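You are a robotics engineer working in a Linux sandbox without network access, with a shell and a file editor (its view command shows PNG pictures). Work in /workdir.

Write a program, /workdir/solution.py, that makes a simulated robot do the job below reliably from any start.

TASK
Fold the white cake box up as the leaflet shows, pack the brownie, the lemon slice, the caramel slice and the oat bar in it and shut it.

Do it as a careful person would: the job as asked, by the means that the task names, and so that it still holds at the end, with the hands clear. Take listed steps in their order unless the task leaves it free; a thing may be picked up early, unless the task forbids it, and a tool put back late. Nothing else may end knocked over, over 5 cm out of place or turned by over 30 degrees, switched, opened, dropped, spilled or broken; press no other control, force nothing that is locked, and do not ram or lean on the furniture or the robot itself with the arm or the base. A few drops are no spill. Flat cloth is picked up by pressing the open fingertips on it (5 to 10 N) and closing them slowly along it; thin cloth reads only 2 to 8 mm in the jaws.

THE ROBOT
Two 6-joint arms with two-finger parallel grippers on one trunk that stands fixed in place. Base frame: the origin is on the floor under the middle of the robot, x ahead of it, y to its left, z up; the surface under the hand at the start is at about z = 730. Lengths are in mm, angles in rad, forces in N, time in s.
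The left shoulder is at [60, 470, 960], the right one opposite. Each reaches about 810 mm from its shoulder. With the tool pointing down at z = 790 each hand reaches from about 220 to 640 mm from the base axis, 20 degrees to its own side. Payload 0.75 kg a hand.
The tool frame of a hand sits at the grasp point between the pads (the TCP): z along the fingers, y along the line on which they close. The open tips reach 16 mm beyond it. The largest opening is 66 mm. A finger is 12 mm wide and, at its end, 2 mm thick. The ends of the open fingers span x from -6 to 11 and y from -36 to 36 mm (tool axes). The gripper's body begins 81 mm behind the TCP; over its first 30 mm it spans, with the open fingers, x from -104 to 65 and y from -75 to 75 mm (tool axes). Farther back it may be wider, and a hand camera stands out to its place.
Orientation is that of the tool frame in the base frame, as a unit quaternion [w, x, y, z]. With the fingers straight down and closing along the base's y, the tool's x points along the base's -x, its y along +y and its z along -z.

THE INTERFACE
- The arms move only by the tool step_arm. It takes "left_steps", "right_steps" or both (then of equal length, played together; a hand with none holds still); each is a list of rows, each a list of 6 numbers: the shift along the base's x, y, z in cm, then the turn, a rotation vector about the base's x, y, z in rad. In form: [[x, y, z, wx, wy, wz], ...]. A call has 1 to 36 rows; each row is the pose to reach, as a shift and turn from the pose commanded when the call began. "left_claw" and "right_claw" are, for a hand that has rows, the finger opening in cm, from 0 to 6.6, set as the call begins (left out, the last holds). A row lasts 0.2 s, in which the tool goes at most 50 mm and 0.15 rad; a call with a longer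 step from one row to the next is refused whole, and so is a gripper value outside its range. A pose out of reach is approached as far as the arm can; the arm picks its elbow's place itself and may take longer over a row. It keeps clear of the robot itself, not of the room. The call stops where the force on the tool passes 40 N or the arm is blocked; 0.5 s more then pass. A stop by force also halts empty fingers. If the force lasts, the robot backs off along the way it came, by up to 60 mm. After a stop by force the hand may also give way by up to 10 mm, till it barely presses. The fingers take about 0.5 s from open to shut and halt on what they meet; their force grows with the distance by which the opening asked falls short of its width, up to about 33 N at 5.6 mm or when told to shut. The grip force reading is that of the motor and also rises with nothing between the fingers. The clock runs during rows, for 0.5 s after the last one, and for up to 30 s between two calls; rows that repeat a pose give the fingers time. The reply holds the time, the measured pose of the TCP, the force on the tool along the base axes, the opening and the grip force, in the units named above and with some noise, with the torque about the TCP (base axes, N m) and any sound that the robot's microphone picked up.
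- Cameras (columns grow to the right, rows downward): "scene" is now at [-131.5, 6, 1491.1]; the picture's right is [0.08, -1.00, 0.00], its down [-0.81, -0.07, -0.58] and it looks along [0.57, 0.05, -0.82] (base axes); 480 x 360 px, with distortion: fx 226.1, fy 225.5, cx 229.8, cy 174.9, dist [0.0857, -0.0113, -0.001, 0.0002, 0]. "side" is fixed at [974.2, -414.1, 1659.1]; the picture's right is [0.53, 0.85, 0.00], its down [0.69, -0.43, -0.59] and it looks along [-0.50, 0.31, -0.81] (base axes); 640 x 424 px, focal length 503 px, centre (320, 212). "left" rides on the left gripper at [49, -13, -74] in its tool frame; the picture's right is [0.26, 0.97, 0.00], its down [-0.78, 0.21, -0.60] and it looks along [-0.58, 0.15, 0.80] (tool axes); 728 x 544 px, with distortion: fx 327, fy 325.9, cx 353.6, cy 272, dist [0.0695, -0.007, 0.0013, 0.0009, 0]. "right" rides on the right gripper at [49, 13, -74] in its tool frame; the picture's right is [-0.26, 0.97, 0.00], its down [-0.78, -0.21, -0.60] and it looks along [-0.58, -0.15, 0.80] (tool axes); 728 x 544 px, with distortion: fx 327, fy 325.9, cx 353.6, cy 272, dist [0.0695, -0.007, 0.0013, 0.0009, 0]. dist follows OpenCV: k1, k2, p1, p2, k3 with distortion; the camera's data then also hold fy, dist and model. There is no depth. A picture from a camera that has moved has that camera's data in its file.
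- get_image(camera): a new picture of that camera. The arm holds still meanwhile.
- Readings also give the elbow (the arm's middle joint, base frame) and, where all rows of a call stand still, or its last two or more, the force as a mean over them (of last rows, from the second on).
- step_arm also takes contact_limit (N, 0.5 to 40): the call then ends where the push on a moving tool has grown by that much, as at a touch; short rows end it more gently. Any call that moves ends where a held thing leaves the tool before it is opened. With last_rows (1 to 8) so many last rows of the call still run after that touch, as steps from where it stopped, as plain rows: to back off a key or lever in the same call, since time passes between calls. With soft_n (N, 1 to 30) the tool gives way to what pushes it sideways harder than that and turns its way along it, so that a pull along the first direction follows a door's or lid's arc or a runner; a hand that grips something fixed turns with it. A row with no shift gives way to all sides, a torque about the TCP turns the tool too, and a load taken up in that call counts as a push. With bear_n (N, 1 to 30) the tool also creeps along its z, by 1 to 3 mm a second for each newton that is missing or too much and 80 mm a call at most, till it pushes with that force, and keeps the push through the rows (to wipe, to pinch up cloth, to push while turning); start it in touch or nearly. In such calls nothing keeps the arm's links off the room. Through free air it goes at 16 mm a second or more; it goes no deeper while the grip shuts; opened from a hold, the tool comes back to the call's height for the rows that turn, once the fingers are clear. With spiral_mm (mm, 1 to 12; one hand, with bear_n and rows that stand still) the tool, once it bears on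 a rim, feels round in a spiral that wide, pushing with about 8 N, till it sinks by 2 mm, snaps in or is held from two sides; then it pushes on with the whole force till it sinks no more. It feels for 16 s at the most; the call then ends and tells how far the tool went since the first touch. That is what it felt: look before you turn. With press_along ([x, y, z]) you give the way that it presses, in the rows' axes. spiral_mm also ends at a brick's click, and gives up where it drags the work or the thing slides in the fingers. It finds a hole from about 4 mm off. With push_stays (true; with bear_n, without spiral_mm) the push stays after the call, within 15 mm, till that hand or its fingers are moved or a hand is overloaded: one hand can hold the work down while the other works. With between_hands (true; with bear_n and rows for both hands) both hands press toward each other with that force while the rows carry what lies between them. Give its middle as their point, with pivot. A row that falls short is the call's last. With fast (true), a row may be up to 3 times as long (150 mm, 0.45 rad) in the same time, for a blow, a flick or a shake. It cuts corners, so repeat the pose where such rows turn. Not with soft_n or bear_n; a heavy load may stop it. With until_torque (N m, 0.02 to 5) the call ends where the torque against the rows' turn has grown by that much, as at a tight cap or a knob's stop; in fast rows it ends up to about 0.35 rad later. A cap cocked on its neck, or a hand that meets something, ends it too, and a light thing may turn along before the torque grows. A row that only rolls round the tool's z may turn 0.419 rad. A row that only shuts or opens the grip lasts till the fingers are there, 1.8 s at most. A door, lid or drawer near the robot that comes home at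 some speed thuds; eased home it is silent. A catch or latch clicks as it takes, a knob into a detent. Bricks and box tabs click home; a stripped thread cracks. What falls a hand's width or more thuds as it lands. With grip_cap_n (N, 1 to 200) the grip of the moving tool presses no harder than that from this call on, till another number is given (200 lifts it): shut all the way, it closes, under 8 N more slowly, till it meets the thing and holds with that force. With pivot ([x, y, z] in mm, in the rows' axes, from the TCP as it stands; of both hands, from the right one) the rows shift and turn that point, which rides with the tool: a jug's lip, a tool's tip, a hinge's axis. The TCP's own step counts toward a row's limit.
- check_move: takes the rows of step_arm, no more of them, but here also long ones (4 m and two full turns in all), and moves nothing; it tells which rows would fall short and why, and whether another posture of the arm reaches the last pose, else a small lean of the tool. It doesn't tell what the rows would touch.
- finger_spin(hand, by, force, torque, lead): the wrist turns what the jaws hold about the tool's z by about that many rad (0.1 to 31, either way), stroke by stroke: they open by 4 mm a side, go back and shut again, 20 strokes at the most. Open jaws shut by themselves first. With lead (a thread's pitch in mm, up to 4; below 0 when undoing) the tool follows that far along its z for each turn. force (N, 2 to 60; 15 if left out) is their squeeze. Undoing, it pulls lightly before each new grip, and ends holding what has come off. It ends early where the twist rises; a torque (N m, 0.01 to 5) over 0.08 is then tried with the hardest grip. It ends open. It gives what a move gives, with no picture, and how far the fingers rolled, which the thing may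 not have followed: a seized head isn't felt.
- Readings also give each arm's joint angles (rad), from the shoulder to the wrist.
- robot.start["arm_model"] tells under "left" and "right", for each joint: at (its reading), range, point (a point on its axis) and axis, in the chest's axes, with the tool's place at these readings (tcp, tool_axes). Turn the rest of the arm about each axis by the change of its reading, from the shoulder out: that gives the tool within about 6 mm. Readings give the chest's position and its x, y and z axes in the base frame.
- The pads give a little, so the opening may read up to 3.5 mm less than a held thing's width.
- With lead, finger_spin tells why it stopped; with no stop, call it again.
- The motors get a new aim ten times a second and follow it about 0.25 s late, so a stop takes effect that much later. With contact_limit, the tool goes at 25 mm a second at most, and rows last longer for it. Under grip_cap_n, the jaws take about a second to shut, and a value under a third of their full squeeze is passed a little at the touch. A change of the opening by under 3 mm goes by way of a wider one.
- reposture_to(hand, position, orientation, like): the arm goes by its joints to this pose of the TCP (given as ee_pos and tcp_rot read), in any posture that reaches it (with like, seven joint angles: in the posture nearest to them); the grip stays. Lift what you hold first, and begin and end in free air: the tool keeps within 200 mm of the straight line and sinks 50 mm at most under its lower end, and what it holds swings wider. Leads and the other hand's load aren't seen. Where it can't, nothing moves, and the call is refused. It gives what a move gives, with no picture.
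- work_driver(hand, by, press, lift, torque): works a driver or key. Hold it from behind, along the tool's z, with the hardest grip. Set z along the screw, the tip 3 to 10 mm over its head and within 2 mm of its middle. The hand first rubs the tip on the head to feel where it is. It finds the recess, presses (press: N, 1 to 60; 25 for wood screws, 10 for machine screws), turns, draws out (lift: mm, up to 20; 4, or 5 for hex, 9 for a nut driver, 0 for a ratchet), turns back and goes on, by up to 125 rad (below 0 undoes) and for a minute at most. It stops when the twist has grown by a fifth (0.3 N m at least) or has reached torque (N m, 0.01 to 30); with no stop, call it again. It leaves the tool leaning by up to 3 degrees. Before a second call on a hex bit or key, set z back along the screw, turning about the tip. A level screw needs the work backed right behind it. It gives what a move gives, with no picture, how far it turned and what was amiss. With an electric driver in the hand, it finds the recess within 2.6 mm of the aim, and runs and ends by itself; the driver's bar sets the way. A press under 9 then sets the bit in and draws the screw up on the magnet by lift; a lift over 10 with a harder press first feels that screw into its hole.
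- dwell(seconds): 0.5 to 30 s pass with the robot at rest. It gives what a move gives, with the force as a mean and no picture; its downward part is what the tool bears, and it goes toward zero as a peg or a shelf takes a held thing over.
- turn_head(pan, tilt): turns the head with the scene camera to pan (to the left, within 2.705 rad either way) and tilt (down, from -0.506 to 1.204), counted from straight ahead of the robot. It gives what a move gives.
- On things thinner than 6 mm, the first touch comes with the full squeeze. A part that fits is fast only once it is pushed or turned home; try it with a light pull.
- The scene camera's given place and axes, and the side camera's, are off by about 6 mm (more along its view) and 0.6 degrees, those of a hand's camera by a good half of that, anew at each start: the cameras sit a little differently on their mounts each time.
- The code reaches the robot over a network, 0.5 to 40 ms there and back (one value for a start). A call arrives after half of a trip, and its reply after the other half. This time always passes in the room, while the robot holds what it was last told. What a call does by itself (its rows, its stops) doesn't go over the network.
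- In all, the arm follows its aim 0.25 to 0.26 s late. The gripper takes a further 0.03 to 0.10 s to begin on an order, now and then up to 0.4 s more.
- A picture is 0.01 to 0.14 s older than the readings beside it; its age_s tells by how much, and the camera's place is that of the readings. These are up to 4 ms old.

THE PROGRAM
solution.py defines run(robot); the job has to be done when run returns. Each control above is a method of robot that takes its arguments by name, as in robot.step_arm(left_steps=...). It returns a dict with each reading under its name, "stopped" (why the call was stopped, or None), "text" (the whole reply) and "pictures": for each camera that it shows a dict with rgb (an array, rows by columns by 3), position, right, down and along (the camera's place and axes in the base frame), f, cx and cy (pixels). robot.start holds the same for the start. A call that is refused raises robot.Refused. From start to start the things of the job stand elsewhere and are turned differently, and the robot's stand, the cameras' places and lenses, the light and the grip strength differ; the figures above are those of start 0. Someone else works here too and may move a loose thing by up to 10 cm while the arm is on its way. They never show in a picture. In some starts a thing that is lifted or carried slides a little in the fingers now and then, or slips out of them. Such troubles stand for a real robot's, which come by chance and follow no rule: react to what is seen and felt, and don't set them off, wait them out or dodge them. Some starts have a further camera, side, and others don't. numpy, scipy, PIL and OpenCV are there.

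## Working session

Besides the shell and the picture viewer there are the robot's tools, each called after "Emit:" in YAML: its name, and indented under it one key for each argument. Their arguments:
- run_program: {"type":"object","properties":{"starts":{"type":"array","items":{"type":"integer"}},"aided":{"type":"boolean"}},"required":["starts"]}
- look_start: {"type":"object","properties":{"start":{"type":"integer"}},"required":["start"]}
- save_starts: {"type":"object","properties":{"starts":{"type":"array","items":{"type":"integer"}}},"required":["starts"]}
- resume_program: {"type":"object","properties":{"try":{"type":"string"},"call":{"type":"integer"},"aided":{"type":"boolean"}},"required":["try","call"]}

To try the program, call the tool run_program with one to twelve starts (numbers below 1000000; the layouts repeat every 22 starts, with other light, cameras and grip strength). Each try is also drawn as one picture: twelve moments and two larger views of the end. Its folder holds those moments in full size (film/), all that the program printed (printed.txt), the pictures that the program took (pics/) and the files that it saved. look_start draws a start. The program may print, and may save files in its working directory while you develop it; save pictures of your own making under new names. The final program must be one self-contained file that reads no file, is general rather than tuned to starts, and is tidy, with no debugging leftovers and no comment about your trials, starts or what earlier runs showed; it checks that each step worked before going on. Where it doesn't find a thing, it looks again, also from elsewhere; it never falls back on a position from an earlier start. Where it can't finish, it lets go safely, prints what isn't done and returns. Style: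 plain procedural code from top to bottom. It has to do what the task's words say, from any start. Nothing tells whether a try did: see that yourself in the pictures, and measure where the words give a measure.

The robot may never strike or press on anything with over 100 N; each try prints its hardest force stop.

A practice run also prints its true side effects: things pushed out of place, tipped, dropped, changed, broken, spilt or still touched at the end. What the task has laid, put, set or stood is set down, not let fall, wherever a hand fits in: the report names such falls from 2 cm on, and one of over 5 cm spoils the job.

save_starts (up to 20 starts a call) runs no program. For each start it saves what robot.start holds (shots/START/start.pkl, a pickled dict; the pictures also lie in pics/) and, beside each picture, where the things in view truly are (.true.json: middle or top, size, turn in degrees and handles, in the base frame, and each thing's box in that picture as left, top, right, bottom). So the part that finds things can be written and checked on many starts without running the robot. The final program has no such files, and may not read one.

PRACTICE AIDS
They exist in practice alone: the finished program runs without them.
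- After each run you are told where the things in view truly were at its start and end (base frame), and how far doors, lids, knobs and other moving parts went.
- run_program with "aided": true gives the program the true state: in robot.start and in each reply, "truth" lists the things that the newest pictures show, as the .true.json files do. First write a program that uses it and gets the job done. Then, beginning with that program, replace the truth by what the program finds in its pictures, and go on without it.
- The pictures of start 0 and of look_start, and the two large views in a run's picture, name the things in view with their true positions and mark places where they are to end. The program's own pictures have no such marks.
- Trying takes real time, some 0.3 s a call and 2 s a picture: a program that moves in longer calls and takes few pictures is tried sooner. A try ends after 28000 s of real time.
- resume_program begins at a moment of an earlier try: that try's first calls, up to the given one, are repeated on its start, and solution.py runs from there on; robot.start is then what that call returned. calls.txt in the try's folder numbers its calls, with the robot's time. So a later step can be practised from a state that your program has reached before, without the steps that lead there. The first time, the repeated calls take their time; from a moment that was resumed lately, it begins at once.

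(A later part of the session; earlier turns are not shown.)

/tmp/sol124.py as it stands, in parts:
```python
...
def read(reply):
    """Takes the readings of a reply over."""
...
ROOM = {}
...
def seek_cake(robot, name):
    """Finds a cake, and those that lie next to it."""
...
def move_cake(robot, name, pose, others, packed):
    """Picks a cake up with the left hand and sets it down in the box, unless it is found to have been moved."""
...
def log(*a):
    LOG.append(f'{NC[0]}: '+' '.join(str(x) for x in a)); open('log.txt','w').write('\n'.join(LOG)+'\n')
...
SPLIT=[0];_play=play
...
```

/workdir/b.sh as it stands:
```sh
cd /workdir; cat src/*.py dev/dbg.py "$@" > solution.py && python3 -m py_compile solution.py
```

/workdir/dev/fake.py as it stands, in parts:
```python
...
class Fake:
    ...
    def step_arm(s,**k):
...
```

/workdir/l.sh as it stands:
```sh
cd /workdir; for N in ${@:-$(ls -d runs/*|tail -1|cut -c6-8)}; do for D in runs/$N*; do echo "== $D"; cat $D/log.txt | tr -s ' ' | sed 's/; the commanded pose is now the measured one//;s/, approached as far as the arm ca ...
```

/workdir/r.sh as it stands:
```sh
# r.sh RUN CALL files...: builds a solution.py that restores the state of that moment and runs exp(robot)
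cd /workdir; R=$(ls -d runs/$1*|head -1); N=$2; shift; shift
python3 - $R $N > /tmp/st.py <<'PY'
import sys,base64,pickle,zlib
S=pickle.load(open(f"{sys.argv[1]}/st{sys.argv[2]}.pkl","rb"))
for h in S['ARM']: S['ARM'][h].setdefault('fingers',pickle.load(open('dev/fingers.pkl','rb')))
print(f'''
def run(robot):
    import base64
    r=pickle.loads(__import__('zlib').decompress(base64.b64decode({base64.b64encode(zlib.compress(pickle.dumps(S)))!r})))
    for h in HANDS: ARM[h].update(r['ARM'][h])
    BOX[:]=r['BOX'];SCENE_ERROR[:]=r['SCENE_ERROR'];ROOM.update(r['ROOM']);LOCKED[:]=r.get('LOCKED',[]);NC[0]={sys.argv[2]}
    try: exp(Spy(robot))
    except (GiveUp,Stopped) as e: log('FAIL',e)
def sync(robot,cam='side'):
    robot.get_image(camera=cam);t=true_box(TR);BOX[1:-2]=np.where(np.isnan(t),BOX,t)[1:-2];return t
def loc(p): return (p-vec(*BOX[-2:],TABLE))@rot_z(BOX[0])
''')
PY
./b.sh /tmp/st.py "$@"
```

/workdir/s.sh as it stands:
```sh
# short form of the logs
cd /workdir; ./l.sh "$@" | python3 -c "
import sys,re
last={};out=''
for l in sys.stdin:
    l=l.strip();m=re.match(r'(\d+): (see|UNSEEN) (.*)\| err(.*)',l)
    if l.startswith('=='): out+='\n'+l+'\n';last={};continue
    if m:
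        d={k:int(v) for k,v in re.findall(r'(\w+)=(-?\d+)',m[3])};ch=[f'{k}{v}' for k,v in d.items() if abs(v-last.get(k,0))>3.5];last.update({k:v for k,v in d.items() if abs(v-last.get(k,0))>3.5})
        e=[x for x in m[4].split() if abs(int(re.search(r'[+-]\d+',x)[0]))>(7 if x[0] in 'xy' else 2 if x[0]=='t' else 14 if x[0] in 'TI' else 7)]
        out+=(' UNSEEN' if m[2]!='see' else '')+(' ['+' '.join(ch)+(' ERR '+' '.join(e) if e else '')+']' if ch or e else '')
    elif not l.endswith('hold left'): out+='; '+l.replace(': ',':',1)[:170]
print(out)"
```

Emit:
run_program:
  starts: [226,227,228,231,232]
  aided: true

```text
start 226: the program ran to its end; ended at 1143 s after 409 calls; force stops 0; side effects: none; picture: runs/146_start226/film.png
truly, at the start (base frame, mm): white cake box middle [361.0, -170.0, 731.0], turned 178.0 degrees; brownie middle [424.0, 247.0, 746.0], turned -77.0 degrees; white cake box inside top [361.0, -172.0, 733.0], turned 178.0 degrees; lemon slice middle [494.0, 266.0, 744.0], turned -82.0 degrees; caramel slice middle [564.0, 280.0, 745.0], turned -84.0 degrees; oat bar middle [636.0, 285.0, 745.0], turned -78.0 degrees; chimney biscuit middle [468.0, 428.0, 766.0], turned -90.0 degrees; forked tree biscuit middle [516.0, 428.0, 776.0], turned -90.0 degrees; small steel tray middle [530.0, 269.0, 735.0], turned -80.0 degrees; white cake box front wall middle [365.0, -58.0, 731.0], turned to -0.0 degrees (shut 90.0, open 0.0); white cake box wall top middle [366.0, -29.0, 731.0], turned to -0.0 degrees (shut 90.0, open 0.0); forked tree biscuit middle [564.0, 428.0, 776.0], turned -90.0 degrees; white cake box inner wall middle [367.0, -1.0, 731.0], turned to -0.0 degrees (shut 90.0, open 0.0); white cake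 box right front ear middle [238.0, -54.0, 731.0], turned to -0.0 degrees (shut 90.0, open 0.0); fence biscuit middle [468.0, 513.0, 760.0], turned -90.0 degrees; snowman biscuit middle [516.0, 513.0, 775.0], turned -90.0 degrees
truly, at the end (base frame, mm): white cake box middle [378.0, -46.0, 731.0], turned 180.0 degrees; brownie middle [327.0, -92.0, 745.0], turned -90.0 degrees; white cake box inside top [378.0, -47.0, 733.0], turned 180.0 degrees; lemon slice middle [382.0, -86.0, 743.0], turned -90.0 degrees; caramel slice middle [381.0, -10.0, 744.0], turned -90.0 degrees; oat bar middle [326.0, -13.0, 744.0], turned -90.0 degrees; chimney biscuit middle [468.0, 428.0, 766.0], turned -90.0 degrees; forked tree biscuit middle [516.0, 428.0, 776.0], turned -90.0 degrees; fence biscuit middle [468.0, 513.0, 760.0], turned -90.0 degrees; snowman biscuit middle [516.0, 513.0, 775.0], turned -90.0 degrees; forked tree biscuit middle [564.0, 428.0, 776.0], turned -90.0 degrees; pointed tree biscuit middle [564.0, 513.0, 781.0], turned -90.0 degrees; fence biscuit middle [468.0, 598.0, 760.0], turned -90.0 degrees; small biscuit holder middle [540.0, 513.0, 739.0], turned -90.0 degrees; gingerbread man middle [516.0, 598.0, 774.0], turned -90.0 degrees; small steel tray middle [530.0, 269.0, 735.0], turned -80.0 degrees
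truly, parts that move: white cake box front wall turns from 90 (shut) to 0 (open) degrees: -0 at the start, -0.3 to 90.6 on the way, 89.5 at the end; white cake box wall top turns from 90 (shut) to 0 (open) degrees: -0 at the start, -0.6 to 95 on the way, 92.8 at the end; white cake box inner wall turns from 90 (shut) to 0 (open) degrees: -0 at the start, -0 to 132.4 on the way, 86.4 at the end; white cake box right front ear turns from 90 (shut) to 0 (open) degrees: -0 at the start, -27.3 to 146.9 on the way, 89.6 at the end; white cake box lid turns from 90 (shut) to 0 (open) degrees: 0 at the start, -1.9 to 94.1 on the way, 94.1 at the end; white cake box left lid wing turns from 90 (shut) to 0 (open) degrees: 0 at the start, 0 to 171.7 on the way, 90.3 at the end; white cake box lid flap turns from 90 (shut) to 0 (open) degrees: 0 at the start, 0 to 114.9 on the way, 85.7 at the end; white cake box back wall turns from 90 (shut) to 0 (open) degrees: -0 at the start, -1.5 to 90.5 on the way, 88 at the end

start 227: the program ran to its end; ended at 1201 s after 429 calls; force stops 0; side effects: none; picture: runs/146_start227/film.png
truly, at the start (base frame, mm): white cake box middle [398.0, -101.0, 731.0], turned -169.0 degrees; brownie middle [562.0, 240.0, 746.0], turned 106.0 degrees; white cake box inside top [398.0, -103.0, 733.0], turned -169.0 degrees; lemon slice middle [494.0, 217.0, 744.0], turned 101.0 degrees; caramel slice middle [424.0, 198.0, 745.0], turned 99.0 degrees; oat bar middle [352.0, 189.0, 745.0], turned 105.0 degrees; white cake box front wall middle [375.0, 9.0, 731.0], turned to -0.0 degrees (shut 90.0, open 0.0); white cake box wall top middle [370.0, 37.0, 731.0], turned to -0.0 degrees (shut 90.0, open 0.0); white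 cake box right front ear middle [251.0, -16.0, 731.0], turned to -0.0 degrees (shut 90.0, open 0.0); white cake box right side middle [273.0, -126.0, 731.0], turned to 0.0 degrees (shut 90.0, open 0.0); white cake box inner wall middle [364.0, 65.0, 731.0], turned to -0.0 degrees (shut 90.0, open 0.0); white cake box left front ear middle [500.0, 35.0, 731.0], turned to -0.0 degrees (shut 90.0, open 0.0); white cake box left side middle [522.0, -76.0, 731.0], turned to 0.0 degrees (shut 90.0, open 0.0); white cake box back wall middle [420.0, -211.0, 731.0], turned to -0.0 degrees (shut 90.0, open 0.0); white cake box right back ear middle [295.0, -236.0, 731.0], turned to 0.0 degrees (shut 90.0, open 0.0); small steel tray middle [458.0, 211.0, 735.0], turned 103.0 degrees
truly, at the end (base frame, mm): white cake box middle [380.0, -44.0, 731.0], turned 180.0 degrees; brownie middle [327.0, 0.0, 745.0], turned 90.0 degrees; white cake box inside top [380.0, -46.0, 733.0], turned 180.0 degrees; lemon slice middle [329.0, -86.0, 743.0], turned 90.0 degrees; caramel slice middle [383.0, -6.0, 744.0], turned 90.0 degrees; oat bar middle [385.0, -81.0, 744.0], turned 90.0 degrees; chimney biscuit middle [518.0, 428.0, 766.0], turned -90.0 degrees; forked tree biscuit middle [566.0, 428.0, 776.0], turned -90.0 degrees; fence biscuit middle [518.0, 513.0, 760.0], turned -90.0 degrees; snowman biscuit middle [566.0, 513.0, 775.0], turned -90.0 degrees; forked tree biscuit middle [614.0, 428.0, 776.0], turned -90.0 degrees; fence biscuit middle [518.0, 598.0, 760.0], turned -90.0 degrees; small steel tray middle [458.0, 211.0, 735.0], turned 103.0 degrees; pointed tree biscuit middle [614.0, 513.0, 781.0], turned -90.0 degrees; gingerbread man middle [566.0, 598.0, 774.0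], turned -90.0 degrees; small biscuit holder middle [590.0, 513.0, 739.0], turned -90.0 degrees
truly, parts that move: white cake box front wall turns from 90 (shut) to 0 (open) degrees: -0 at the start, -0.4 to 90.5 on the way, 89.5 at the end; white cake box wall top turns from 90 (shut) to 0 (open) degrees: -0 at the start, -0.4 to 79.9 on the way, 79.6 at the end; white cake box right front ear turns from 90 (shut) to 0 (open) degrees: -0 at the start, -28.3 to 149.9 on the way, 89.6 at the end; white cake box right side turns from 90 (shut) to 0 (open) degrees: 0 at the start, 0 to 148.3 on the way, 89.5 at the end; white cake box inner wall turns from 90 (shut) to 0 (open) degrees: -0 at the start, -0 to 133.2 on the way, 99.5 at the end; white cake box left front ear turns from 90 (shut) to 0 (open) degrees: -0 at the start, -27.9 to 147.4 on the way, 89.6 at the end; white cake box left side turns from 90 (shut) to 0 (open) degrees: 0 at the start, 0 to 148.3 on the way, 88.8 at the end; white cake box back wall turns from 90 (shut) to 0 (open) degrees: -0 at the start, -0.5 to 90.5 on the way, 89.9 at the end

start 228: the program ran to its end; ended at 1289 s after 462 calls; force stops 1, the hardest at 42 N; side effects: none; picture: runs/146_start228/film.png
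truly, at the start (base frame, mm): white cake box middle [343.0, -67.0, 731.0], turned -163.0 degrees; brownie middle [534.0, 229.0, 746.0], turned 98.0 degrees; white cake box inside top [343.0, -69.0, 733.0], turned -163.0 degrees; lemon slice middle [463.0, 215.0, 744.0], turned 93.0 degrees; caramel slice middle [391.0, 206.0, 745.0], turned 91.0 degrees; oat bar middle [319.0, 206.0, 745.0], turned 97.0 degrees; chimney biscuit middle [468.0, 478.0, 766.0], turned -90.0 degrees; forked tree biscuit middle [516.0, 478.0, 776.0], turned -90.0 degrees; small steel tray middle [426.0, 215.0, 735.0], turned 95.0 degrees; forked tree biscuit middle [564.0, 478.0, 776.0], turned -90.0 degrees; white cake box right side middle [221.0, -104.0, 731.0], turned to 0.0 degrees (shut 90.0, open 0.0); fence biscuit middle [468.0, 563.0, 760.0], turned -90.0 degrees; snowman biscuit middle [516.0, 563.0, 775.0], turned -90.0 degrees; white cake box right front ear middle [189.0, 4.0, 731.0], turned to -0.0 degrees (shut 90.0, open 0.0); white cake box front wall middle [310.0, 40.0, 731.0], turned to -0.0 degrees (shut 90.0, open 0.0); white cake box right back ear middle [254.0, -211.0, 731.0], turned to 0.0 degrees (shut 90.0, open 0.0)
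truly, at the end (base frame, mm): white cake box middle [384.0, -38.0, 731.0], turned -180.0 degrees; brownie middle [328.0, 8.0, 745.0], turned 89.0 degrees; white cake box inside top [384.0, -40.0, 733.0], turned -180.0 degrees; lemon slice middle [332.0, -75.0, 743.0], turned 91.0 degrees; caramel slice middle [388.0, -79.0, 744.0], turned 90.0 degrees; oat bar middle [386.0, -9.0, 744.0], turned 91.0 degrees; chimney biscuit middle [468.0, 478.0, 766.0], turned -90.0 degrees; forked tree biscuit middle [516.0, 478.0, 776.0], turned -90.0 degrees; forked tree biscuit middle [564.0, 478.0, 776.0], turned -90.0 degrees; fence biscuit middle [468.0, 563.0, 760.0], turned -90.0 degrees; snowman biscuit middle [516.0, 563.0, 775.0], turned -90.0 degrees; pointed tree biscuit middle [564.0, 563.0, 781.0], turned -90.0 degrees; small steel tray middle [426.0, 215.0, 735.0], turned 95.0 degrees; small biscuit holder middle [540.0, 563.0, 739.0], turned -90.0 degrees; fence biscuit middle [468.0, 648.0, 760.0], turned -90.0 degrees; gingerbread man middle [516.0, 648.0, 774.0], turned -90.0 degrees
truly, parts that move: white cake box right side turns from 90 (shut) to 0 (open) degrees: 0 at the start, 0 to 148.6 on the way, 89.5 at the end; white cake box right front ear turns from 90 (shut) to 0 (open) degrees: -0 at the start, -29.4 to 155.2 on the way, 89.6 at the end; white cake box front wall turns from 90 (shut) to 0 (open) degrees: -0 at the start, -0.3 to 90.6 on the way, 89.4 at the end; white cake box right back ear turns from 90 (shut) to 0 (open) degrees: 0 at the start, -29.9 to 147.6 on the way, 89.6 at the end; white cake box lid flap turns from 90 (shut) to 0 (open) degrees: 0 at the start, 0 to 120 on the way, 87.7 at the end; white cake box right lid wing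 turns from 90 (shut) to 0 (open) degrees: 0 at the start, 0 to 162.1 on the way, 90.3 at the end; white cake box lid turns from 90 (shut) to 0 (open) degrees: 0 at the start, -1.9 to 92.5 on the way, 92.5 at the end; white cake box left lid wing turns from 90 (shut) to 0 (open) degrees: 0 at the start, 0 to 172 on the way, 89.8 at the end

start 231: the program ran to its end; ended at 1220 s after 437 calls; force stops 0; side effects: none; picture: runs/146_start231/film.png
truly, at the start (base frame, mm): white cake box middle [416.0, 4.0, 731.0], turned 170.0 degrees; brownie middle [530.0, 255.0, 746.0], turned 85.0 degrees; white cake box inside top [415.0, 2.0, 733.0], turned 170.0 degrees; lemon slice middle [457.0, 259.0, 744.0], turned 80.0 degrees; caramel slice middle [386.0, 267.0, 745.0], turned 78.0 degrees; oat bar middle [316.0, 285.0, 745.0], turned 84.0 degrees; white cake box right side middle [291.0, 27.0, 731.0], turned to 0.0 degrees (shut 90.0, open 0.0); white cake box right front ear middle [311.0, 137.0, 732.0], turned to 0.0 degrees (shut 90.0, open 0.0); white cake box front wall middle [436.0, 114.0, 731.0], turned to -0.0 degrees (shut 90.0, open 0.0); white cake box right back ear middle [271.0, -83.0, 731.0], turned to 0.0 degrees (shut 90.0, open 0.0); white cake box back wall middle [396.0, -107.0, 731.0], turned to -0.0 degrees (shut 90.0, open 0.0); white cake box wall top middle [441.0, 143.0, 731.0], turned to -0.0 degrees (shut 90.0, open 0.0); white cake box inner wall middle [446.0, 171.0, 732.0], turned to -0.0 degrees (shut 90.0, open 0.0); white cake box left side middle [541.0, -19.0, 731.0], turned to -0.0 degrees (shut 90.0, open 0.0); chimney biscuit middle [468.0, 428.0, 766.0], turned -90.0 degrees; white cake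 box left front ear middle [561.0, 92.0, 731.0], turned to -0.0 degrees (shut 90.0, open 0.0)
truly, at the end (base frame, mm): white cake box middle [377.0, -47.0, 731.0], turned 179.0 degrees; brownie middle [325.0, -4.0, 745.0], turned 89.0 degrees; white cake box inside top [377.0, -48.0, 733.0], turned 179.0 degrees; lemon slice middle [326.0, -86.0, 743.0], turned 90.0 degrees; caramel slice middle [379.0, -7.0, 744.0], turned 90.0 degrees; oat bar middle [381.0, -82.0, 744.0], turned 90.0 degrees; chimney biscuit middle [468.0, 428.0, 766.0], turned -90.0 degrees; forked tree biscuit middle [516.0, 428.0, 776.0], turned -90.0 degrees; fence biscuit middle [468.0, 513.0, 760.0], turned -90.0 degrees; snowman biscuit middle [516.0, 513.0, 775.0], turned -90.0 degrees; forked tree biscuit middle [564.0, 428.0, 776.0], turned -90.0 degrees; small steel tray middle [422.0, 267.0, 735.0], turned 82.0 degrees; pointed tree biscuit middle [564.0, 513.0, 781.0], turned -90.0 degrees; fence biscuit middle [468.0, 598.0, 760.0], turned -90.0 degrees; small biscuit holder middle [540.0, 513.0, 739.0], turned -90.0 degrees; gingerbread man middle [516.0, 598.0, 774.0], turned -90.0 degrees
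truly, parts that move: white cake box right side turns from 90 (shut) to 0 (open) degrees: 0 at the start, 0 to 148.8 on the way, 89.5 at the end; white cake box right front ear turns from 90 (shut) to 0 (open) degrees: 0 at the start, -30.4 to 150.7 on the way, 89.6 at the end; white cake box front wall turns from 90 (shut) to 0 (open) degrees: -0 at the start, -0.3 to 90.5 on the way, 89.4 at the end; white cake box right back ear turns from 90 (shut) to 0 (open) degrees: 0 at the start, -30.9 to 148.9 on the way, 89.5 at the end; white cake box back wall turns from 90 (shut) to 0 (open) degrees: -0 at the start, -0.5 to 90.5 on the way, 88.9 at the end; white cake box wall top turns from 90 (shut) to 0 (open) degrees: -0 at the start, -0.4 to 90.7 on the way, 87.8 at the end; white cake box inner wall turns from 90 (shut) to 0 (open) degrees: -0 at the start, -0 to 133.9 on the way, 91.4 at the end; white cake box left side turns from 90 (shut) to 0 (open) degrees: -0 at the start, -0 to 149.2 on the way, 89.5 at the end

start 232: the program ran to its end; ended at 1266 s after 449 calls; force stops 0; side effects: caramel slice broken; picture: runs/146_start232/film.png
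truly, at the start (base frame, mm): white cake box middle [413.0, -114.0, 731.0], turned -161.0 degrees; brownie middle [475.0, 212.0, 746.0], turned 73.0 degrees; white cake box inside top [413.0, -115.0, 733.0], turned -161.0 degrees; lemon slice middle [405.0, 230.0, 744.0], turned 68.0 degrees; caramel slice middle [337.0, 254.0, 745.0], turned 66.0 degrees; oat bar middle [272.0, 285.0, 745.0], turned 72.0 degrees; white cake box front wall middle [375.0, -8.0, 731.0], turned to -0.0 degrees (shut 90.0, open 0.0); white cake box wall top middle [366.0, 19.0, 731.0], turned to -0.0 degrees (shut 90.0, open 0.0); white cake box inner wall middle [357.0, 46.0, 731.0], turned to -0.0 degrees (shut 90.0, open 0.0); white cake box right front ear middle [256.0, -49.0, 731.0], turned to -0.0 degrees (shut 90.0, open 0.0); white cake box right side middle [292.0, -156.0, 731.0], turned to 0.0 degrees (shut 90.0, open 0.0); chimney biscuit middle [418.0, 478.0, 766.0], turned -90.0 degrees; forked tree biscuit middle [466.0, 478.0, 776.0], turned -90.0 degrees; white cake box left front ear middle [495.0, 34.0, 731.0], turned to -0.0 degrees (shut 90.0, open 0.0); small steel tray middle [372.0, 246.0, 735.0], turned 70.0 degrees; forked tree biscuit middle [514.0, 478.0, 776.0], turned -90.0 degrees
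truly, at the end (base frame, mm): white cake box middle [387.0, -40.0, 731.0], turned -179.0 degrees; brownie middle [333.0, 4.0, 745.0], turned 92.0 degrees; white cake box inside top [387.0, -42.0, 733.0], turned -179.0 degrees; lemon slice middle [336.0, -83.0, 743.0], turned 92.0 degrees; caramel slice middle [389.0, -3.0, 744.0], turned 90.0 degrees; oat bar middle [392.0, -77.0, 744.0], turned 91.0 degrees; chimney biscuit middle [418.0, 478.0, 766.0], turned -90.0 degrees; forked tree biscuit middle [466.0, 478.0, 776.0], turned -90.0 degrees; forked tree biscuit middle [514.0, 478.0, 776.0], turned -90.0 degrees; snowman biscuit middle [466.0, 563.0, 775.0], turned -90.0 degrees; fence biscuit middle [418.0, 563.0, 760.0], turned -90.0 degrees; pointed tree biscuit middle [514.0, 563.0, 781.0], turned -90.0 degrees; small steel tray middle [372.0, 246.0, 735.0], turned 70.0 degrees; small biscuit holder middle [490.0, 563.0, 739.0], turned -90.0 degrees; ridge biscuit middle [562.0, 563.0, 766.0], turned -90.0 degrees; gingerbread man middle [466.0, 648.0, 774.0], turned -90.0 degrees
truly, parts that move: white cake box front wall turns from 90 (shut) to 0 (open) degrees: -0 at the start, -0.1 to 90.6 on the way, 89.4 at the end; white cake box wall top turns from 90 (shut) to 0 (open) degrees: -0 at the start, -0.4 to 90.7 on the way, 88.8 at the end; white cake box inner wall turns from 90 (shut) to 0 (open) degrees: -0 at the start, -0 to 129.9 on the way, 90.4 at the end; white cake box right front ear turns from 90 (shut) to 0 (open) degrees: -0 at the start, -30.6 to 146.9 on the way, 89.6 at the end; white cake box right side turns from 90 (shut) to 0 (open) degrees: 0 at the start, 0 to 148.9 on the way, 89.5 at the end; white cake box left front ear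 turns from 90 (shut) to 0 (open) degrees: -0 at the start, -30.3 to 148.2 on the way, 89.6 at the end; white cake box right lid wing turns from 90 (shut) to 0 (open) degrees: 0 at the start, 0 to 161.5 on the way, 91 at the end; white cake box lid turns from 90 (shut) to 0 (open) degrees: 0 at the start, -1.9 to 92.5 on the way, 92.5 at the end
```

```bash
cd /workdir && ./s.sh 146
```

```text
== runs/146_start226
; 2:calibrate; 47:fold_walls; 47:drag_blank [x381 y-158]; 57:prise far wall [Sf18]; 67:sweep far wall [th-4 Sf88 Eff-14 Ebf-13 x373]; 74:carry_box [th0 x414 y-149]; 85:prise near wall [Sn18]; 95:sweep near wall [Sn87 Efn-12 Ebn-12]; 102:fold_ears; 102:push_ear near right [Ebn90 x422]; 114:push_ear near left [Efn90]; 126:carry_box [x352]; 133:push_ear far right [Ebf87]; 145:push_ear far left [Eff90]; 157:fold_front; 158:prise inner [th4 T4 I5 x357 y-158]; 169:prise inner [I16 y-168]; 179:carry_box [x351 y-151]; 186:crease_front [F23 T8 I41]; 200:carry_box [x363 y-138]; 207:lock_front; 220:heard: click, click [F89 T86 I94]; 231:fold_lid; 233:carry_box [th0 x403 y-55]; 244:prise near wing [Wn18]; 254:sweep near wing [Wn95] [Ebf83 Wf5]; 262:prise far wing [Wf22]; 272:sweep far wing [Wf102]; 280:prise flap [Fl20]; 290:sweep flap [Fl62]; 296:fold_back; 296:carry_box [x382 y-47]; 303:raise_lid [B25 Wn90 Wf90]; 316:pack; 322:move_cake oat bar; 338:move_cake caramel slice; 354:move_cake lemon slice [Ebn86]; 370:move_cake brownie; 384:shut; 384:lower_lid [B91 L85 Fl115 Sn94 Ebn90 Ebf90 ERR L-9 Fl+29]; 409:The box is folded, packed and shut.
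== runs/146_start227
; 2:calibrate; 48:fold_walls; 48:drag_blank [x387 y-151]; 58:prise far wall [Sf8]; 68:prise far wall [I4 Sf24 x382]; 78:sweep far wall [Sf87 Eff-11 x373 ERR Ebf+14]; 85:carry_box [x416 y-147 ERR Ebf+14] [ ERR Ebf+14]; 96:prise near wall [Sn17]; 106:sweep near wall [Sn88 Efn-13 Ebn-12]; 113:fold_ears; 113:push_ear near right [Efn-8 Ebn88 x425 ERR Ebf+8]; 125:push_ear near left [Efn90 Ebf-10]; 137:carry_box [th4 x353]; 144:push_ear far right [Ebf86]; 156:push_ear far left [Eff88]; 168:fold_front; 169:prise inner [T5 I8 Efn86 y-157]; 180:prise inner [I16 x358 y-165]; 190:carry_box [x351 y-150]; 197:crease_front [F25 I46]; 211:carry_box [x365 y-137]; 218:lock_front; 235:heard: click, click [F89 T86 I94 Efn90]; 241:fold_lid; 243:carry_box [th0 x406 y-53] [Ebn84]; 254:prise near wing [Wn19]; 264:sweep near wing [Wn95] [Wf5]; 272:prise far wing [L4]; 282:prise far wing [Wf26 x410]; 292:sweep far wing [Wf102] [y-57]; 300:prise flap [Fl20]; 310:sweep flap [Fl62]; 316:fold_back; 316:carry_box [L0 x379 y-46]; 323:raise_lid [B26 Wn90 Wf90]; 336:pack; 342:move_cake brownie; 358:move_cake lemon slice; 374:move_cake caramel slice [Fl66]; 390:move_cake oat bar; 404:shut; 404:lower_lid [B92 L85 Fl71 Sn93 Ebn90 Sf91 Ebf90 ERR L-8 Fl-17]; 429:The box is folded, packed and shut.
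== runs/146_start228
; 2:calibrate; 48:fold_walls; 48:drag_blank [th7 x373 y-146]; 54:drag_blank [x377 y-152]; 65:prise far wall [th2 Sf8]; 75:prise far wall [Sf25 x371 y-156]; 85:sweep far wall [th-2 Sf86 Ebf-8 x362 ERR Eff+13]; 92:carry_box [x416 y-147]; 103:prise near wall [Sn18 ERR Eff+11]; 113:sweep near wall [Sn88 Efn-13 Ebn-13 ERR Eff+11]; 120:fold_ears; 120:push_ear near right [Ebn86 x420]; 132:push_ear near left [Efn94 x426]; 144:carry_box [th4 Eff-10 x352 y-151]; 151:push_ear far right [Ebf88 x347]; 163:push_ear far left [I4 Eff90]; 175:fold_front; 176:prise inner [T5 y-162]; 187:prise inner [T10 I11 y-171]; 197:carry_box [x353 y-152]; 204:crease_front [F23 T15 I35]; 218:carry_box [x364 y-139]; 225:lock_front; 240:heard: click, click; 245:STOP stopped in row 3 (right hand): the force on the tool passed its limit at 42 N (the readings are from after the stop); the commanded pose is now the me [F88 T86 I94 Efn90]; 258:fold_lid; 260:carry_box [th0 x406 y-56] [Wn7 Sf90]; 271:prise near wing [Wn21]; 281:sweep near wing [Wn97] [Wf11 ERR Wf+11]; 289:prise far wing [Wf15]; 299:sweep far wing [th-7 Sf83 Ebf81 Wf56 x402 y-65]; 305:sweep far wing [Sf89 Ebf85 Wf102]; 313:prise flap; 323:prise flap; 333:prise flap [Fl22]; 343:sweep flap [Fl60]; 349:fold_back; 349:carry_box [th0 x380 y-45]; 356:raise_lid [B26 Wn90 Wf89]; 369:pack; 375:move_cake brownie; 391:move_cake lemon slice; 407:move_cake caramel slice; 423:move_cake oat bar; 437:shut; 437:lower_lid [B92 L85 Fl71 Sn93 Ebn90 Ebf90 y-40 ERR Fl-17]; 462:The box is folded, packed and shut.
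== runs/146_start231
; 2:calibrate; 48:fold_walls; 48:drag_blank [x388 y-135]; 54:drag_blank [x384 y-146]; 65:prise far wall [th-4 Sf5 x380]; 75:prise far wall [Sf22]; 85:sweep far wall [Sf85 Eff-14 Ebf-4 x371 y-150 ERR Ebf+9]; 92:carry_box [th0 Ebf-13 x415 y-146]; 103:prise near wall [Sn17]; 113:sweep near wall [Sn88 Efn-14 Ebn-13]; 120:fold_ears; 120:push_ear near right [Ebn88]; 132:push_ear near left [Efn89 x422]; 144:carry_box [th4 x352 y-151]; 151:push_ear far right [Ebf85]; 163:push_ear far left [Eff90]; 175:fold_front; 176:prise inner [T5 I5 y-161]; 187:prise inner [I13 y-170]; 197:carry_box [y-154]; 204:crease_front [F25 I41 Ebn92 Sf90]; 218:carry_box [Ebn87 x366 y-141]; 225:lock_front; 233:STOP stopped in row 1 (left hand): the held thing left the tool; 239:heard: click, click [F88 T86 I94 Ebf89]; 259:fold_lid; 261:carry_box [th0 Ebf85 x407 y-58]; 272:prise near wing [Wn20]; 282:sweep near wing [Wn94] [Wf4 x411]; 290:prise far wing [Wf23]; 300:sweep far wing [Wf101 y-62]; 308:prise flap [Fl19 y-58]; 318:sweep flap [Fl63]; 324:fold_back; 324:carry_box [x379 y-48]; 331:raise_lid [B25 Wn90 Wf90]; 344:pack; 350:move_cake brownie; 366:move_cake lemon slice; 382:move_cake caramel slice; 398:move_cake oat bar [y-44]; 412:shut; 412:lower_lid [B92 L86 Fl71 Ebf90 ERR Fl-16]; 437:The box is folded, packed and shut.
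== runs/146_start232
; 2:calibrate; 50:fold_walls; 50:drag_blank [th9 x392 y-149]; 56:drag_blank [th5 x387]; 62:drag_blank [x383]; 73:prise far wall [th1 Sf8]; 83:prise far wall [Sf24 x377]; 93:sweep far wall [Sf90 Eff-10 Ebf-21 y-154 ERR Ebf-8]; 100:carry_box [Ebf-12 x418 y-147]; 111:prise near wall [Sn18]; 121:sweep near wall [Sn88 Efn-14 Ebn-14]; 128:fold_ears; 128:push_ear near right [Ebn87 x424]; 140:push_ear near left [Efn86 y-152]; 152:carry_box [x353]; 159:push_ear far right [Ebf85]; 171:push_ear far left [Eff89]; 183:fold_front; 184:prise inner [th5 T4 I7 y-164]; 195:prise inner [I16 y-172]; 205:carry_box [y-150]; 212:crease_front [F26 T10 I40]; 226:carry_box [x367 y-138]; 233:lock_front; 247:heard: click, click [F89 T86 I94 Efn90 Ebn91]; 256:fold_lid; 258:carry_box [th0 Ebn86 x407 y-54]; 269:prise near wing [Wn19]; 279:sweep near wing [Wn96] [Ebf80 Wf4]; 287:prise far wing [Wf20 y-58 ERR Wf+8 y-8]; 297:sweep far wing [th-5 Sf84 Wf88 x403 y-62]; 303:sweep far wing [Sf89 Wf103] [Ebf84]; 311:prise flap [Fl19]; 321:sweep flap [Fl62]; 327:fold_back; 327:carry_box [th0 x382 y-46]; 334:raise_lid [B25 Wn91 Wf89]; 347:pack; 353:move_cake brownie; 369:move_cake lemon slice; 385:move_cake caramel slice; 392:STOP stopped in row 6 (left hand): the held thing left the tool; 410:move_cake oat bar; 424:shut; 424:lower_lid [B92 L84 Fl113 Sn92 Ebn90 Ebf90 ERR L-8 Fl+25]; 449:The box is folded, packed and shut.
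```

```bash
cd /workdir && cat src/g_pack.py; sed -n '386,400p' runs/146_start232/calls.txt | cut -c1-260
```

```text
# ---------------------------------------------------------------- packing

# The cakes are soft: the jaws close by no more than this on them.
SQUEEZE = 7.0


def obstacles(cakes):
    """The walls and these cakes as blocks: the foot's middle, the turn, and half length, half width and height."""
    walls = [((0, 83), (104, 6, 54)), ((-101.6, 0), (2, 88, 53)), ((101.6, 0), (2, 88, 53)),
             ((-72, -84), (30, 2, 51)), ((72, -84), (30, 2, 51))]
    return ([(at((*spot, 0), DOWN)[0], BOX[0], size) for spot, size in walls]
            + [(vec(*pose[:2], CAKE_FLOOR), pose[2], CAKES[name][0] / (2, 2, 1)) for name, pose in cakes.items()])


def clearance(points, blocks):
    return min((abs((points - foot) @ rot_z(turn)) - size).max(axis=1).min() for foot, turn, size in blocks)


def hand_outline(point, tool, opening):
    """Points on the outside of the fingers and the camera."""
    fingers = [(x * (6 + 0.22 * up), y * (opening / 2 + 2 + 0.35 * up), -up)
               for x in (1, -1) for y in (1, -1) for up in range(0, 61, 10)]
    return point + np.array(fingers + [(x, y, -77) for x in (40, 62) for y in (-40, 0, 40)]) @ tool.T


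def grasp_pose(spot, heading, lean, tilt=0.0):
    """The left hand round a cake, leaning along it and tilted across it (degrees).

    A hand that leans far takes the cake short of its middle.
    """
    tool = rot_z(heading) @ rot(EX * tilt * DEG) @ tool_frame(0, lean, 0)
    short = rot_z(heading) @ EX * np.interp(lean, (27, 36), (0, 6))
    return vec(*spot[:2], CAKE_FLOOR + 11 + 15 * abs(tool[2, 1])) + 7 * tool[:, 2] - short, tool


def reach_cost(point, tool):
    """A cost that rises as the left elbow straightens and as the shoulder nears its stop."""
    shoulder = inverse("left", point, tool)[1] - ARM["left"]["offset"][1]
    return 3 * max(stretch("left", point, tool) - 584, 0) + (100 * max(shoulder - 1.15, 0)) ** 2


def choose_place(name, heading, lean, width, packed):
    """The cost and the spot of the best of six places in the box for a cake that is held so."""
    size = CAKES[name][0]
    length = size[0] + size[1] - width
    rim = np.array([(x * width, y * length, 5) for x in (-0.5, 0, 0.5) for y in (-0.5, -0.2, 0.2, 0.5)])
    choices = []
    for x, y in itertools.product((-50, 4, 56), (65 - length / 2, length / 2 - 74)):
        spot = at((x, y, 0), DOWN)[0]
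        pose = grasp_pose(spot, heading, lean)
        points = np.r_[hand_outline(*pose, width + 8), spot + rim @ rot_z(-BOX[0])]
        choices.append((reach_cost(*pose) - 8 * min(clearance(points, obstacles(packed)), 6), *spot))
    return min(choices)[0], min(choices)[1:]


def choose_grasp(name, pose, others, packed):
    """How to hold a cake (heading, lean, tilt), the width that is gripped, the room round it, and where it goes."""
    blocks, choices = obstacles(others), []
    for across, lean in itertools.product((0, 1), range(0, 40, 3)):
        width = CAKES[name][0][1 - across]
        if width > 56:
            continue
        place_cost, spot = choose_place(name, BOX[0] - np.pi / 2, lean, width, packed)
        for heading, tilt in itertools.product(pose[2] + (across + vec(0, 2)) * np.pi / 2, range(-16, 17, 2)):
            point, tool = grasp_pose(pose, heading, lean, tilt)
            q = inverse("left", point, tool)
            if 0.3 < q[4] < 2.1 and abs(q[5]) < 2.6:
                room = min(clearance(hand_outline(point, tool, width), blocks), 20)
                cost = (place_cost + reach_cost(point, tool) + (abs(tilt) + 6) * (1 + 2 * across)
                        + 0.4 * lean + 5 * abs(q[5]) - 5 * min(room, 12) + max(250 - (point - 150 * tool[:, 2])[0], 0))
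                choices.append((cost, (heading, lean, tilt), width, room, spot))
    return min(choices)[1:]


def view_from_above(robot, spot, height):
    """A steep view of a spot of the table from the left hand's camera."""
    away = vec(*spot[:2], 0) - SHOULDER["left"] * vec(1, 1, 0)
    point = vec(*spot[:2], TABLE + height) - unit(away) * max(np.linalg.norm(away) - 530, 15)
    travel(robot, {"left": (point, tool_frame(np.arctan2(away[1], away[0]) / DEG, 0, 0))}, 110, {"left": 66})
    return take(robot, "left")


def seek_cake(robot, name):
    """Finds a cake, and those that lie next to it."""
    middle = ROOM["tray"].mean(axis=0)
    spot = ROOM.get(name, middle)
    for radius, height in ((190, 130), (190, 180), (320, 130), (320, 200), (0, 150)):
        view = view_from_above(robot, spot, height)
        pose = find_cake(view, name, spot, 110, 0.75)
        if pose is not None:
            others = {other: find_cake(view, other, pose, 90, 0.6) for other in CAKES if other != name}
            return pose, {other: seen for other, seen in others.items() if seen is not None}
        travel(robot, {"left": parked("left")})
        spot = find_cake(take(robot, "scene"), name, middle, radius, 0.4)
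        spot = middle if spot is None else spot
    raise GiveUp("the " + name + " is not to be seen")


def carrying_way(start, end, heading, lean, tilt):
    """The poses that take a cake from one spot to another: low, but over the other cakes and the walls."""
    bearings = [np.arctan2(spot[1] - SHOULDER["left"][1], spot[0] - SHOULDER["left"][0]) for spot in (start, end)]
    headings = bearings + wrap(vec(heading, BOX[0] - np.pi / 2) - bearings)
    way = []
    for x, y, turn, slant in np.linspace((*start[:2], headings[0], tilt), (*end[:2], headings[1], 0), 16):
        point, tool = grasp_pose((x, y), turn, lean, slant)
        outside = (abs(vec(x - BOX[-2], y - BOX[-1], 0) @ rot_z(BOX[0])) - (104, 88, 0)).max()
        way.append((point + EZ * np.interp(outside, (55, 85), (60, 33)), tool))
    return way


def move_cake(robot, name, pose, others, packed):
    """Picks a cake up with the left hand and sets it down in the box, unless it is found to have been moved."""
    for back, radius in (((10, 0, -80), 14), ((0, 0, -40), 5)):
        grasp, width, room, spot = choose_grasp(name, pose, others, packed)
        point, tool = grasp_pose(pose, *grasp)
        travel(robot, {"left": (point + tool @ back, tool)}, claws={"left": 66})
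        pose = find_cake(take(robot, "left"), name, pose, radius, 0.7)
        if pose is None:
            return
        ROOM[name] = pose
    if room < 2:
        raise GiveUp("there is no room for the fingers round the " + name)
    point, tool = grasp_pose(pose, *grasp)
    move(robot, {"left": [(point - 34 * tool[:, 2], tool)] * 2 + [(point, tool)] * 2}, 8,
         {"left": min(66, width + 1.5 * max(room, 5))})
    move(robot, {"left": [(point, tool)] * 4}, claws={"left": width + 4}, grip_cap_n=5)
    move(robot, {"left": [(point, tool)] * 6}, claws={"left": width - SQUEEZE})
    goal = grasp_pose(spot, BOX[0] - np.pi / 2, grasp[1])
    goal = vec(*goal[0][:2], point[2] - 0.5), goal[1]
    way = carrying_way(pose, spot, *grasp)
    try:
        for stage, step in ((way[:1], 10), (way[1:], 25), ([goal] * 3, 10)):
            move(robot, {"left": stage}, step, carrying=True)
            if ARM["left"]["grip"] < 1:
                raise Stopped("the " + name + " is not in the fingers")
    except Stopped:
        if ARM["left"]["grip"] >= 1:
            reached = np.argmin([np.linalg.norm(stop[0] - pose_of("left")[0]) for stop in way])
            move(robot, {"left": way[reached::-1] + [(point, tool)] * 2}, 12)
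        raise
    move(robot, {"left": [goal] * 4}, claws={"left": width + 8}, grip_cap_n=200)
    move(robot, {"left": [raised(goal, 90)]}, 12)


def cakes_in_box(robot):
    """Looks into the box; gives the poses of the cakes that lie in it."""
    for _ in range(2):
        travel(robot, {"left": at((-20, 35, 130), slanted(3, -7, EX))}, 110, {"left": 66})
        view = take(robot, "left")
        if believe([view], [BOX], {}):
            break
        look_round(robot, {})
    inside = {}
    for name in CAKES:
        pose = find_cake(view, name, BOX[-2:], 100, 0.55)
        if pose is not None and overhang(name, pose) < 25 and all(np.linalg.norm((pose - other)[:2]) > 20
                                                                  for other in inside.values()):
            inside[name] = pose
    return inside


def overhang(name, pose):
    """How far a cake reaches out of the part of the box's floor that the wings and the flap leave free."""
    middle = vec(*(pose[:2] - BOX[-2:]), 0) @ rot_z(BOX[0]) + 6 * EY
    return (abs(middle) + abs(rot_z(pose[2] - BOX[0])) @ CAKES[name][0] / 2 - (93, 78, 99)).max()


def pack(robot):
    """Packs the cakes, the farthest first, until a look into the box shows all four."""
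    travel(robot, {hand: parked(hand) for hand in HANDS}, 130)
    scene = take(robot, "scene")
    for name in CAKES:
        pose = find_cake(scene, name, ROOM["tray"].mean(axis=0), 190, 0.4)
        ROOM[name] = ROOM["tray"].mean(axis=0) if pose is None else pose
    for _ in range(14):
        inside = cakes_in_box(robot)
        missing = [name for name in CAKES if name not in inside or overhang(name, inside[name]) > 0]
        if not missing:
            return
        ROOM.update(inside)
        name = max(missing, key=lambda key: np.linalg.norm(ROOM[key][:2] - SHOULDER["left"][:2]) + 1000 * (key in inside))
        inside.pop(name, None)
        attempt(robot, move_cake, name, *seek_cake(robot, name), inside)
    raise GiveUp("not packed: " + ", ".join(missing))


386 1086.5 s step_arm
387 1086.5 s get_image
388 1089.3 s step_arm
389 1089.3 s get_image
390 1091.7 s step_arm
391 1093.3 s step_arm
392 1096.0 s step_arm
393 1096.7 s step_arm
394 1098.0 s step_arm
395 1101.6 s step_arm
396 1103.9 s step_arm
397 1105.3 s step_arm
398 1107.2 s step_arm
399 1108.1 s step_arm
400 1109.7 s step_arm
```

```bash
cd /workdir && cat > /tmp/k.py <<'EOF'
def exp(robot):
    TRACE.append('left')
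    import pickle
    inside={k:ROOM[k] for k in ('brownie','lemon slice')}
    pose,others=seek_cake(robot,'caramel slice')
    SPLIT[:]=[]
    SPLIT[:]=[0]
    move_cake(robot,'caramel slice',pose,others,inside)
EOF
./r.sh 146_start232 385 /tmp/k.py; ls runs/146_start232/pics | grep png | tail -24 | tr '\n' ' '; cat src/d_cake.py | head -20
```

```text
384_right.png 398_right.png 400_scene.png 402_left.png 404_left.png 406_left.png 408_left.png 418_left.png 420_left.png 422_left.png 424_left.png 435_left.png 437_left.png 439_left.png 441_left.png 461_left.png 463_left.png 465_left.png 467_left.png 477_left.png 494_scene.png 496_right.png 499_right.png 502_left.png # ---------------------------------------------------------------- seeing the cakes

# Each cake's length, width and height, and its colours from matt to glossy. A colour is the
# logarithm of red, of green over red and of blue over red, less those of the table's wood.
CAKES = {"brownie": (vec(49, 39, 23), [(-1.5, 0.12, 0.46), (-0.92, -0.02, 0.26), (-0.88, 0.11, 0.43)]),
         "lemon slice": (vec(64, 38, 21), [(0.3, 0.07, -0.65), (0.3, 0.09, -0.3)]),
         "caramel slice": (vec(64, 38, 22), [(-0.6, -0.18, -0.06), (-0.48, -0.09, 0.1)]),
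         "oat bar": (vec(73.5, 37, 22), [(0.07, -0.16, -0.4), (0.2, -0.11, -0.17)])}
OTHER_COLOURS = [(0, 0, 0), (-0.4, -0.02, -0.05), (0.1, 0.11, 0.3), (0.25, 0.22, 0.56), (-0.4, 0.24, 0.62)]
CAKE_FLOOR = TABLE + 3.5


def cake_edges(view, size, poses):
    """How plainly the picture shows the top and foot edges of a cake of this size at each pose (x, y, turn)."""
    outs = np.repeat([EX, EY, -EX, -EY], 7, axis=0)
    rim = (outs + np.cross(outs, EZ) * np.tile(np.linspace(-0.8, 0.8, 7), 4)[:, None]) * size / 2
    turns = Rotation.from_rotvec(-poses[:, 2:] * EZ).as_matrix()
    feet, outs = rim @ turns + np.c_[poses[:, :2], np.full(len(poses), CAKE_FLOOR)][:, None], outs @ turns
    sight = view["position"] - feet
    step = outs * (0.7 + np.linalg.norm(sight, axis=2, keepdims=True) / view["focal"][0])
```

```bash
cd /workdir && python3 - <<'EOF'
from PIL import Image
fs=['439','441','461','477']
W=Image.new('RGB',(1200,896))
for i,f in enumerate(fs):
    W.paste(Image.open(f'runs/146_start232/pics/{f}_left.png').resize((600,448),Image.LANCZOS),(i%2*600,i//2*448))
W.save('/tmp/s.png')
EOF
cat > /tmp/k.py <<'EOF'
def exp(robot):
    NC[0]=391
    read(robot.start);log(robot.start['text'][:700])
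    z=[[0]*6]
    for c in (4.0,3.6,3.3,3.0):
        pass
    for i in range(5):
        r=robot.step_arm(left_steps=z,left_claw=3.1);log(r['left_width'],r['left_grip_force'],r['left_wrist_force'],r['left_ee_pos'])
        r=robot.get_image(camera='left');log([(t['centre'],t['yaw'],t['tilt'],t.get('size')) for t in r['truth'] if 'caramel' in t['name']])
EOF
./r.sh 146_start232 385 /tmp/k.py
```

```text
(no output)
```

View /tmp/s.png

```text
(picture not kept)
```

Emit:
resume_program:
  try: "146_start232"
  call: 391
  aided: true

```text
start 232: the program ran to its end; ended at 1098 s after 10 calls; force stops 0; side effects: caramel slice is still touched; picture: runs/147_start232/film.png
truly, at the start (base frame, mm): white cake box middle [413.0, -114.0, 731.0], turned -161.0 degrees; brownie middle [475.0, 212.0, 746.0], turned 73.0 degrees; white cake box inside top [413.0, -115.0, 733.0], turned -161.0 degrees; lemon slice middle [405.0, 230.0, 744.0], turned 68.0 degrees; caramel slice middle [337.0, 254.0, 745.0], turned 66.0 degrees; oat bar middle [272.0, 285.0, 745.0], turned 72.0 degrees; white cake box front wall middle [375.0, -8.0, 731.0], turned to -0.0 degrees (shut 90.0, open 0.0); white cake box wall top middle [366.0, 19.0, 731.0], turned to -0.0 degrees (shut 90.0, open 0.0); white cake box inner wall middle [357.0, 46.0, 731.0], turned to -0.0 degrees (shut 90.0, open 0.0); white cake box right front ear middle [256.0, -49.0, 731.0], turned to -0.0 degrees (shut 90.0, open 0.0); white cake box right side middle [292.0, -156.0, 731.0], turned to 0.0 degrees (shut 90.0, open 0.0); chimney biscuit middle [418.0, 478.0, 766.0], turned -90.0 degrees; forked tree biscuit middle [466.0, 478.0, 776.0], turned -90.0 degrees; white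 cake box left front ear middle [495.0, 34.0, 731.0], turned to -0.0 degrees (shut 90.0, open 0.0); small steel tray middle [372.0, 246.0, 735.0], turned 70.0 degrees; forked tree biscuit middle [514.0, 478.0, 776.0], turned -90.0 degrees
truly, at the end (base frame, mm): white cake box middle [388.0, -41.0, 731.0], turned -179.0 degrees; brownie middle [335.0, 3.0, 745.0], turned 91.0 degrees; white cake box inside top [388.0, -43.0, 733.0], turned -179.0 degrees; lemon slice middle [337.0, -84.0, 743.0], turned 91.0 degrees; caramel slice middle [335.0, 254.0, 745.0], turned 66.0 degrees; oat bar middle [272.0, 285.0, 745.0], turned 72.0 degrees; small steel tray middle [372.0, 246.0, 735.0], turned 70.0 degrees; white cake box lid flap middle [391.0, -324.0, 841.0], turned to 61.3 degrees (shut 90.0, open 0.0); white cake box right front ear middle [314.0, 42.0, 757.0], turned to 89.6 degrees (shut 90.0, open 0.0); white cake box front wall middle [387.0, 46.0, 757.0], turned to 89.4 degrees (shut 90.0, open 0.0); white cake box wall top middle [387.0, 43.0, 783.0], turned to 89.0 degrees (shut 90.0, open 0.0); white cake box inner wall middle [387.0, 39.0, 758.0], turned to 90.2 degrees (shut 90.0, open 0.0); chimney biscuit middle [418.0, 478.0, 766.0], turned -90.0 degrees; white cake box left front ear middle [459.0, 43.0, 757.0], turned to 89.6 degrees (shut 90.0, open 0.0); white cake box lid middle [390.0, -248.0, 787.0], turned to -1.9 degrees (shut 90.0, open 0.0); white cake box right lid wing middle [294.0, -244.0, 806.0], turned to 91.0 degrees (shut 90.0, open 0.0)
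truly, parts that move: white cake box front wall turns from 90 (shut) to 0 (open) degrees: -0 at the start, -0.1 to 90.6 on the way, 89.4 at the end; white cake box wall top turns from 90 (shut) to 0 (open) degrees: -0 at the start, -0.4 to 90.7 on the way, 89 at the end; white cake box inner wall turns from 90 (shut) to 0 (open) degrees: -0 at the start, -0 to 129.9 on the way, 90.2 at the end; white cake box right front ear turns from 90 (shut) to 0 (open) degrees: -0 at the start, -30.6 to 146.9 on the way, 89.6 at the end; white cake box right side turns from 90 (shut) to 0 (open) degrees: 0 at the start, 0 to 148.9 on the way, 89.2 at the end; white cake box left front ear turns from 90 (shut) to 0 (open) degrees: -0 at the start, -30.3 to 148.2 on the way, 89.6 at the end; white cake box right lid wing turns from 90 (shut) to 0 (open) degrees: 0 at the start, 0 to 161.5 on the way, 91 at the end; white cake box lid turns from 90 (shut) to 0 (open) degrees: 0 at the start, -1.9 to 6.1 on the way, -1.9 at the end
```

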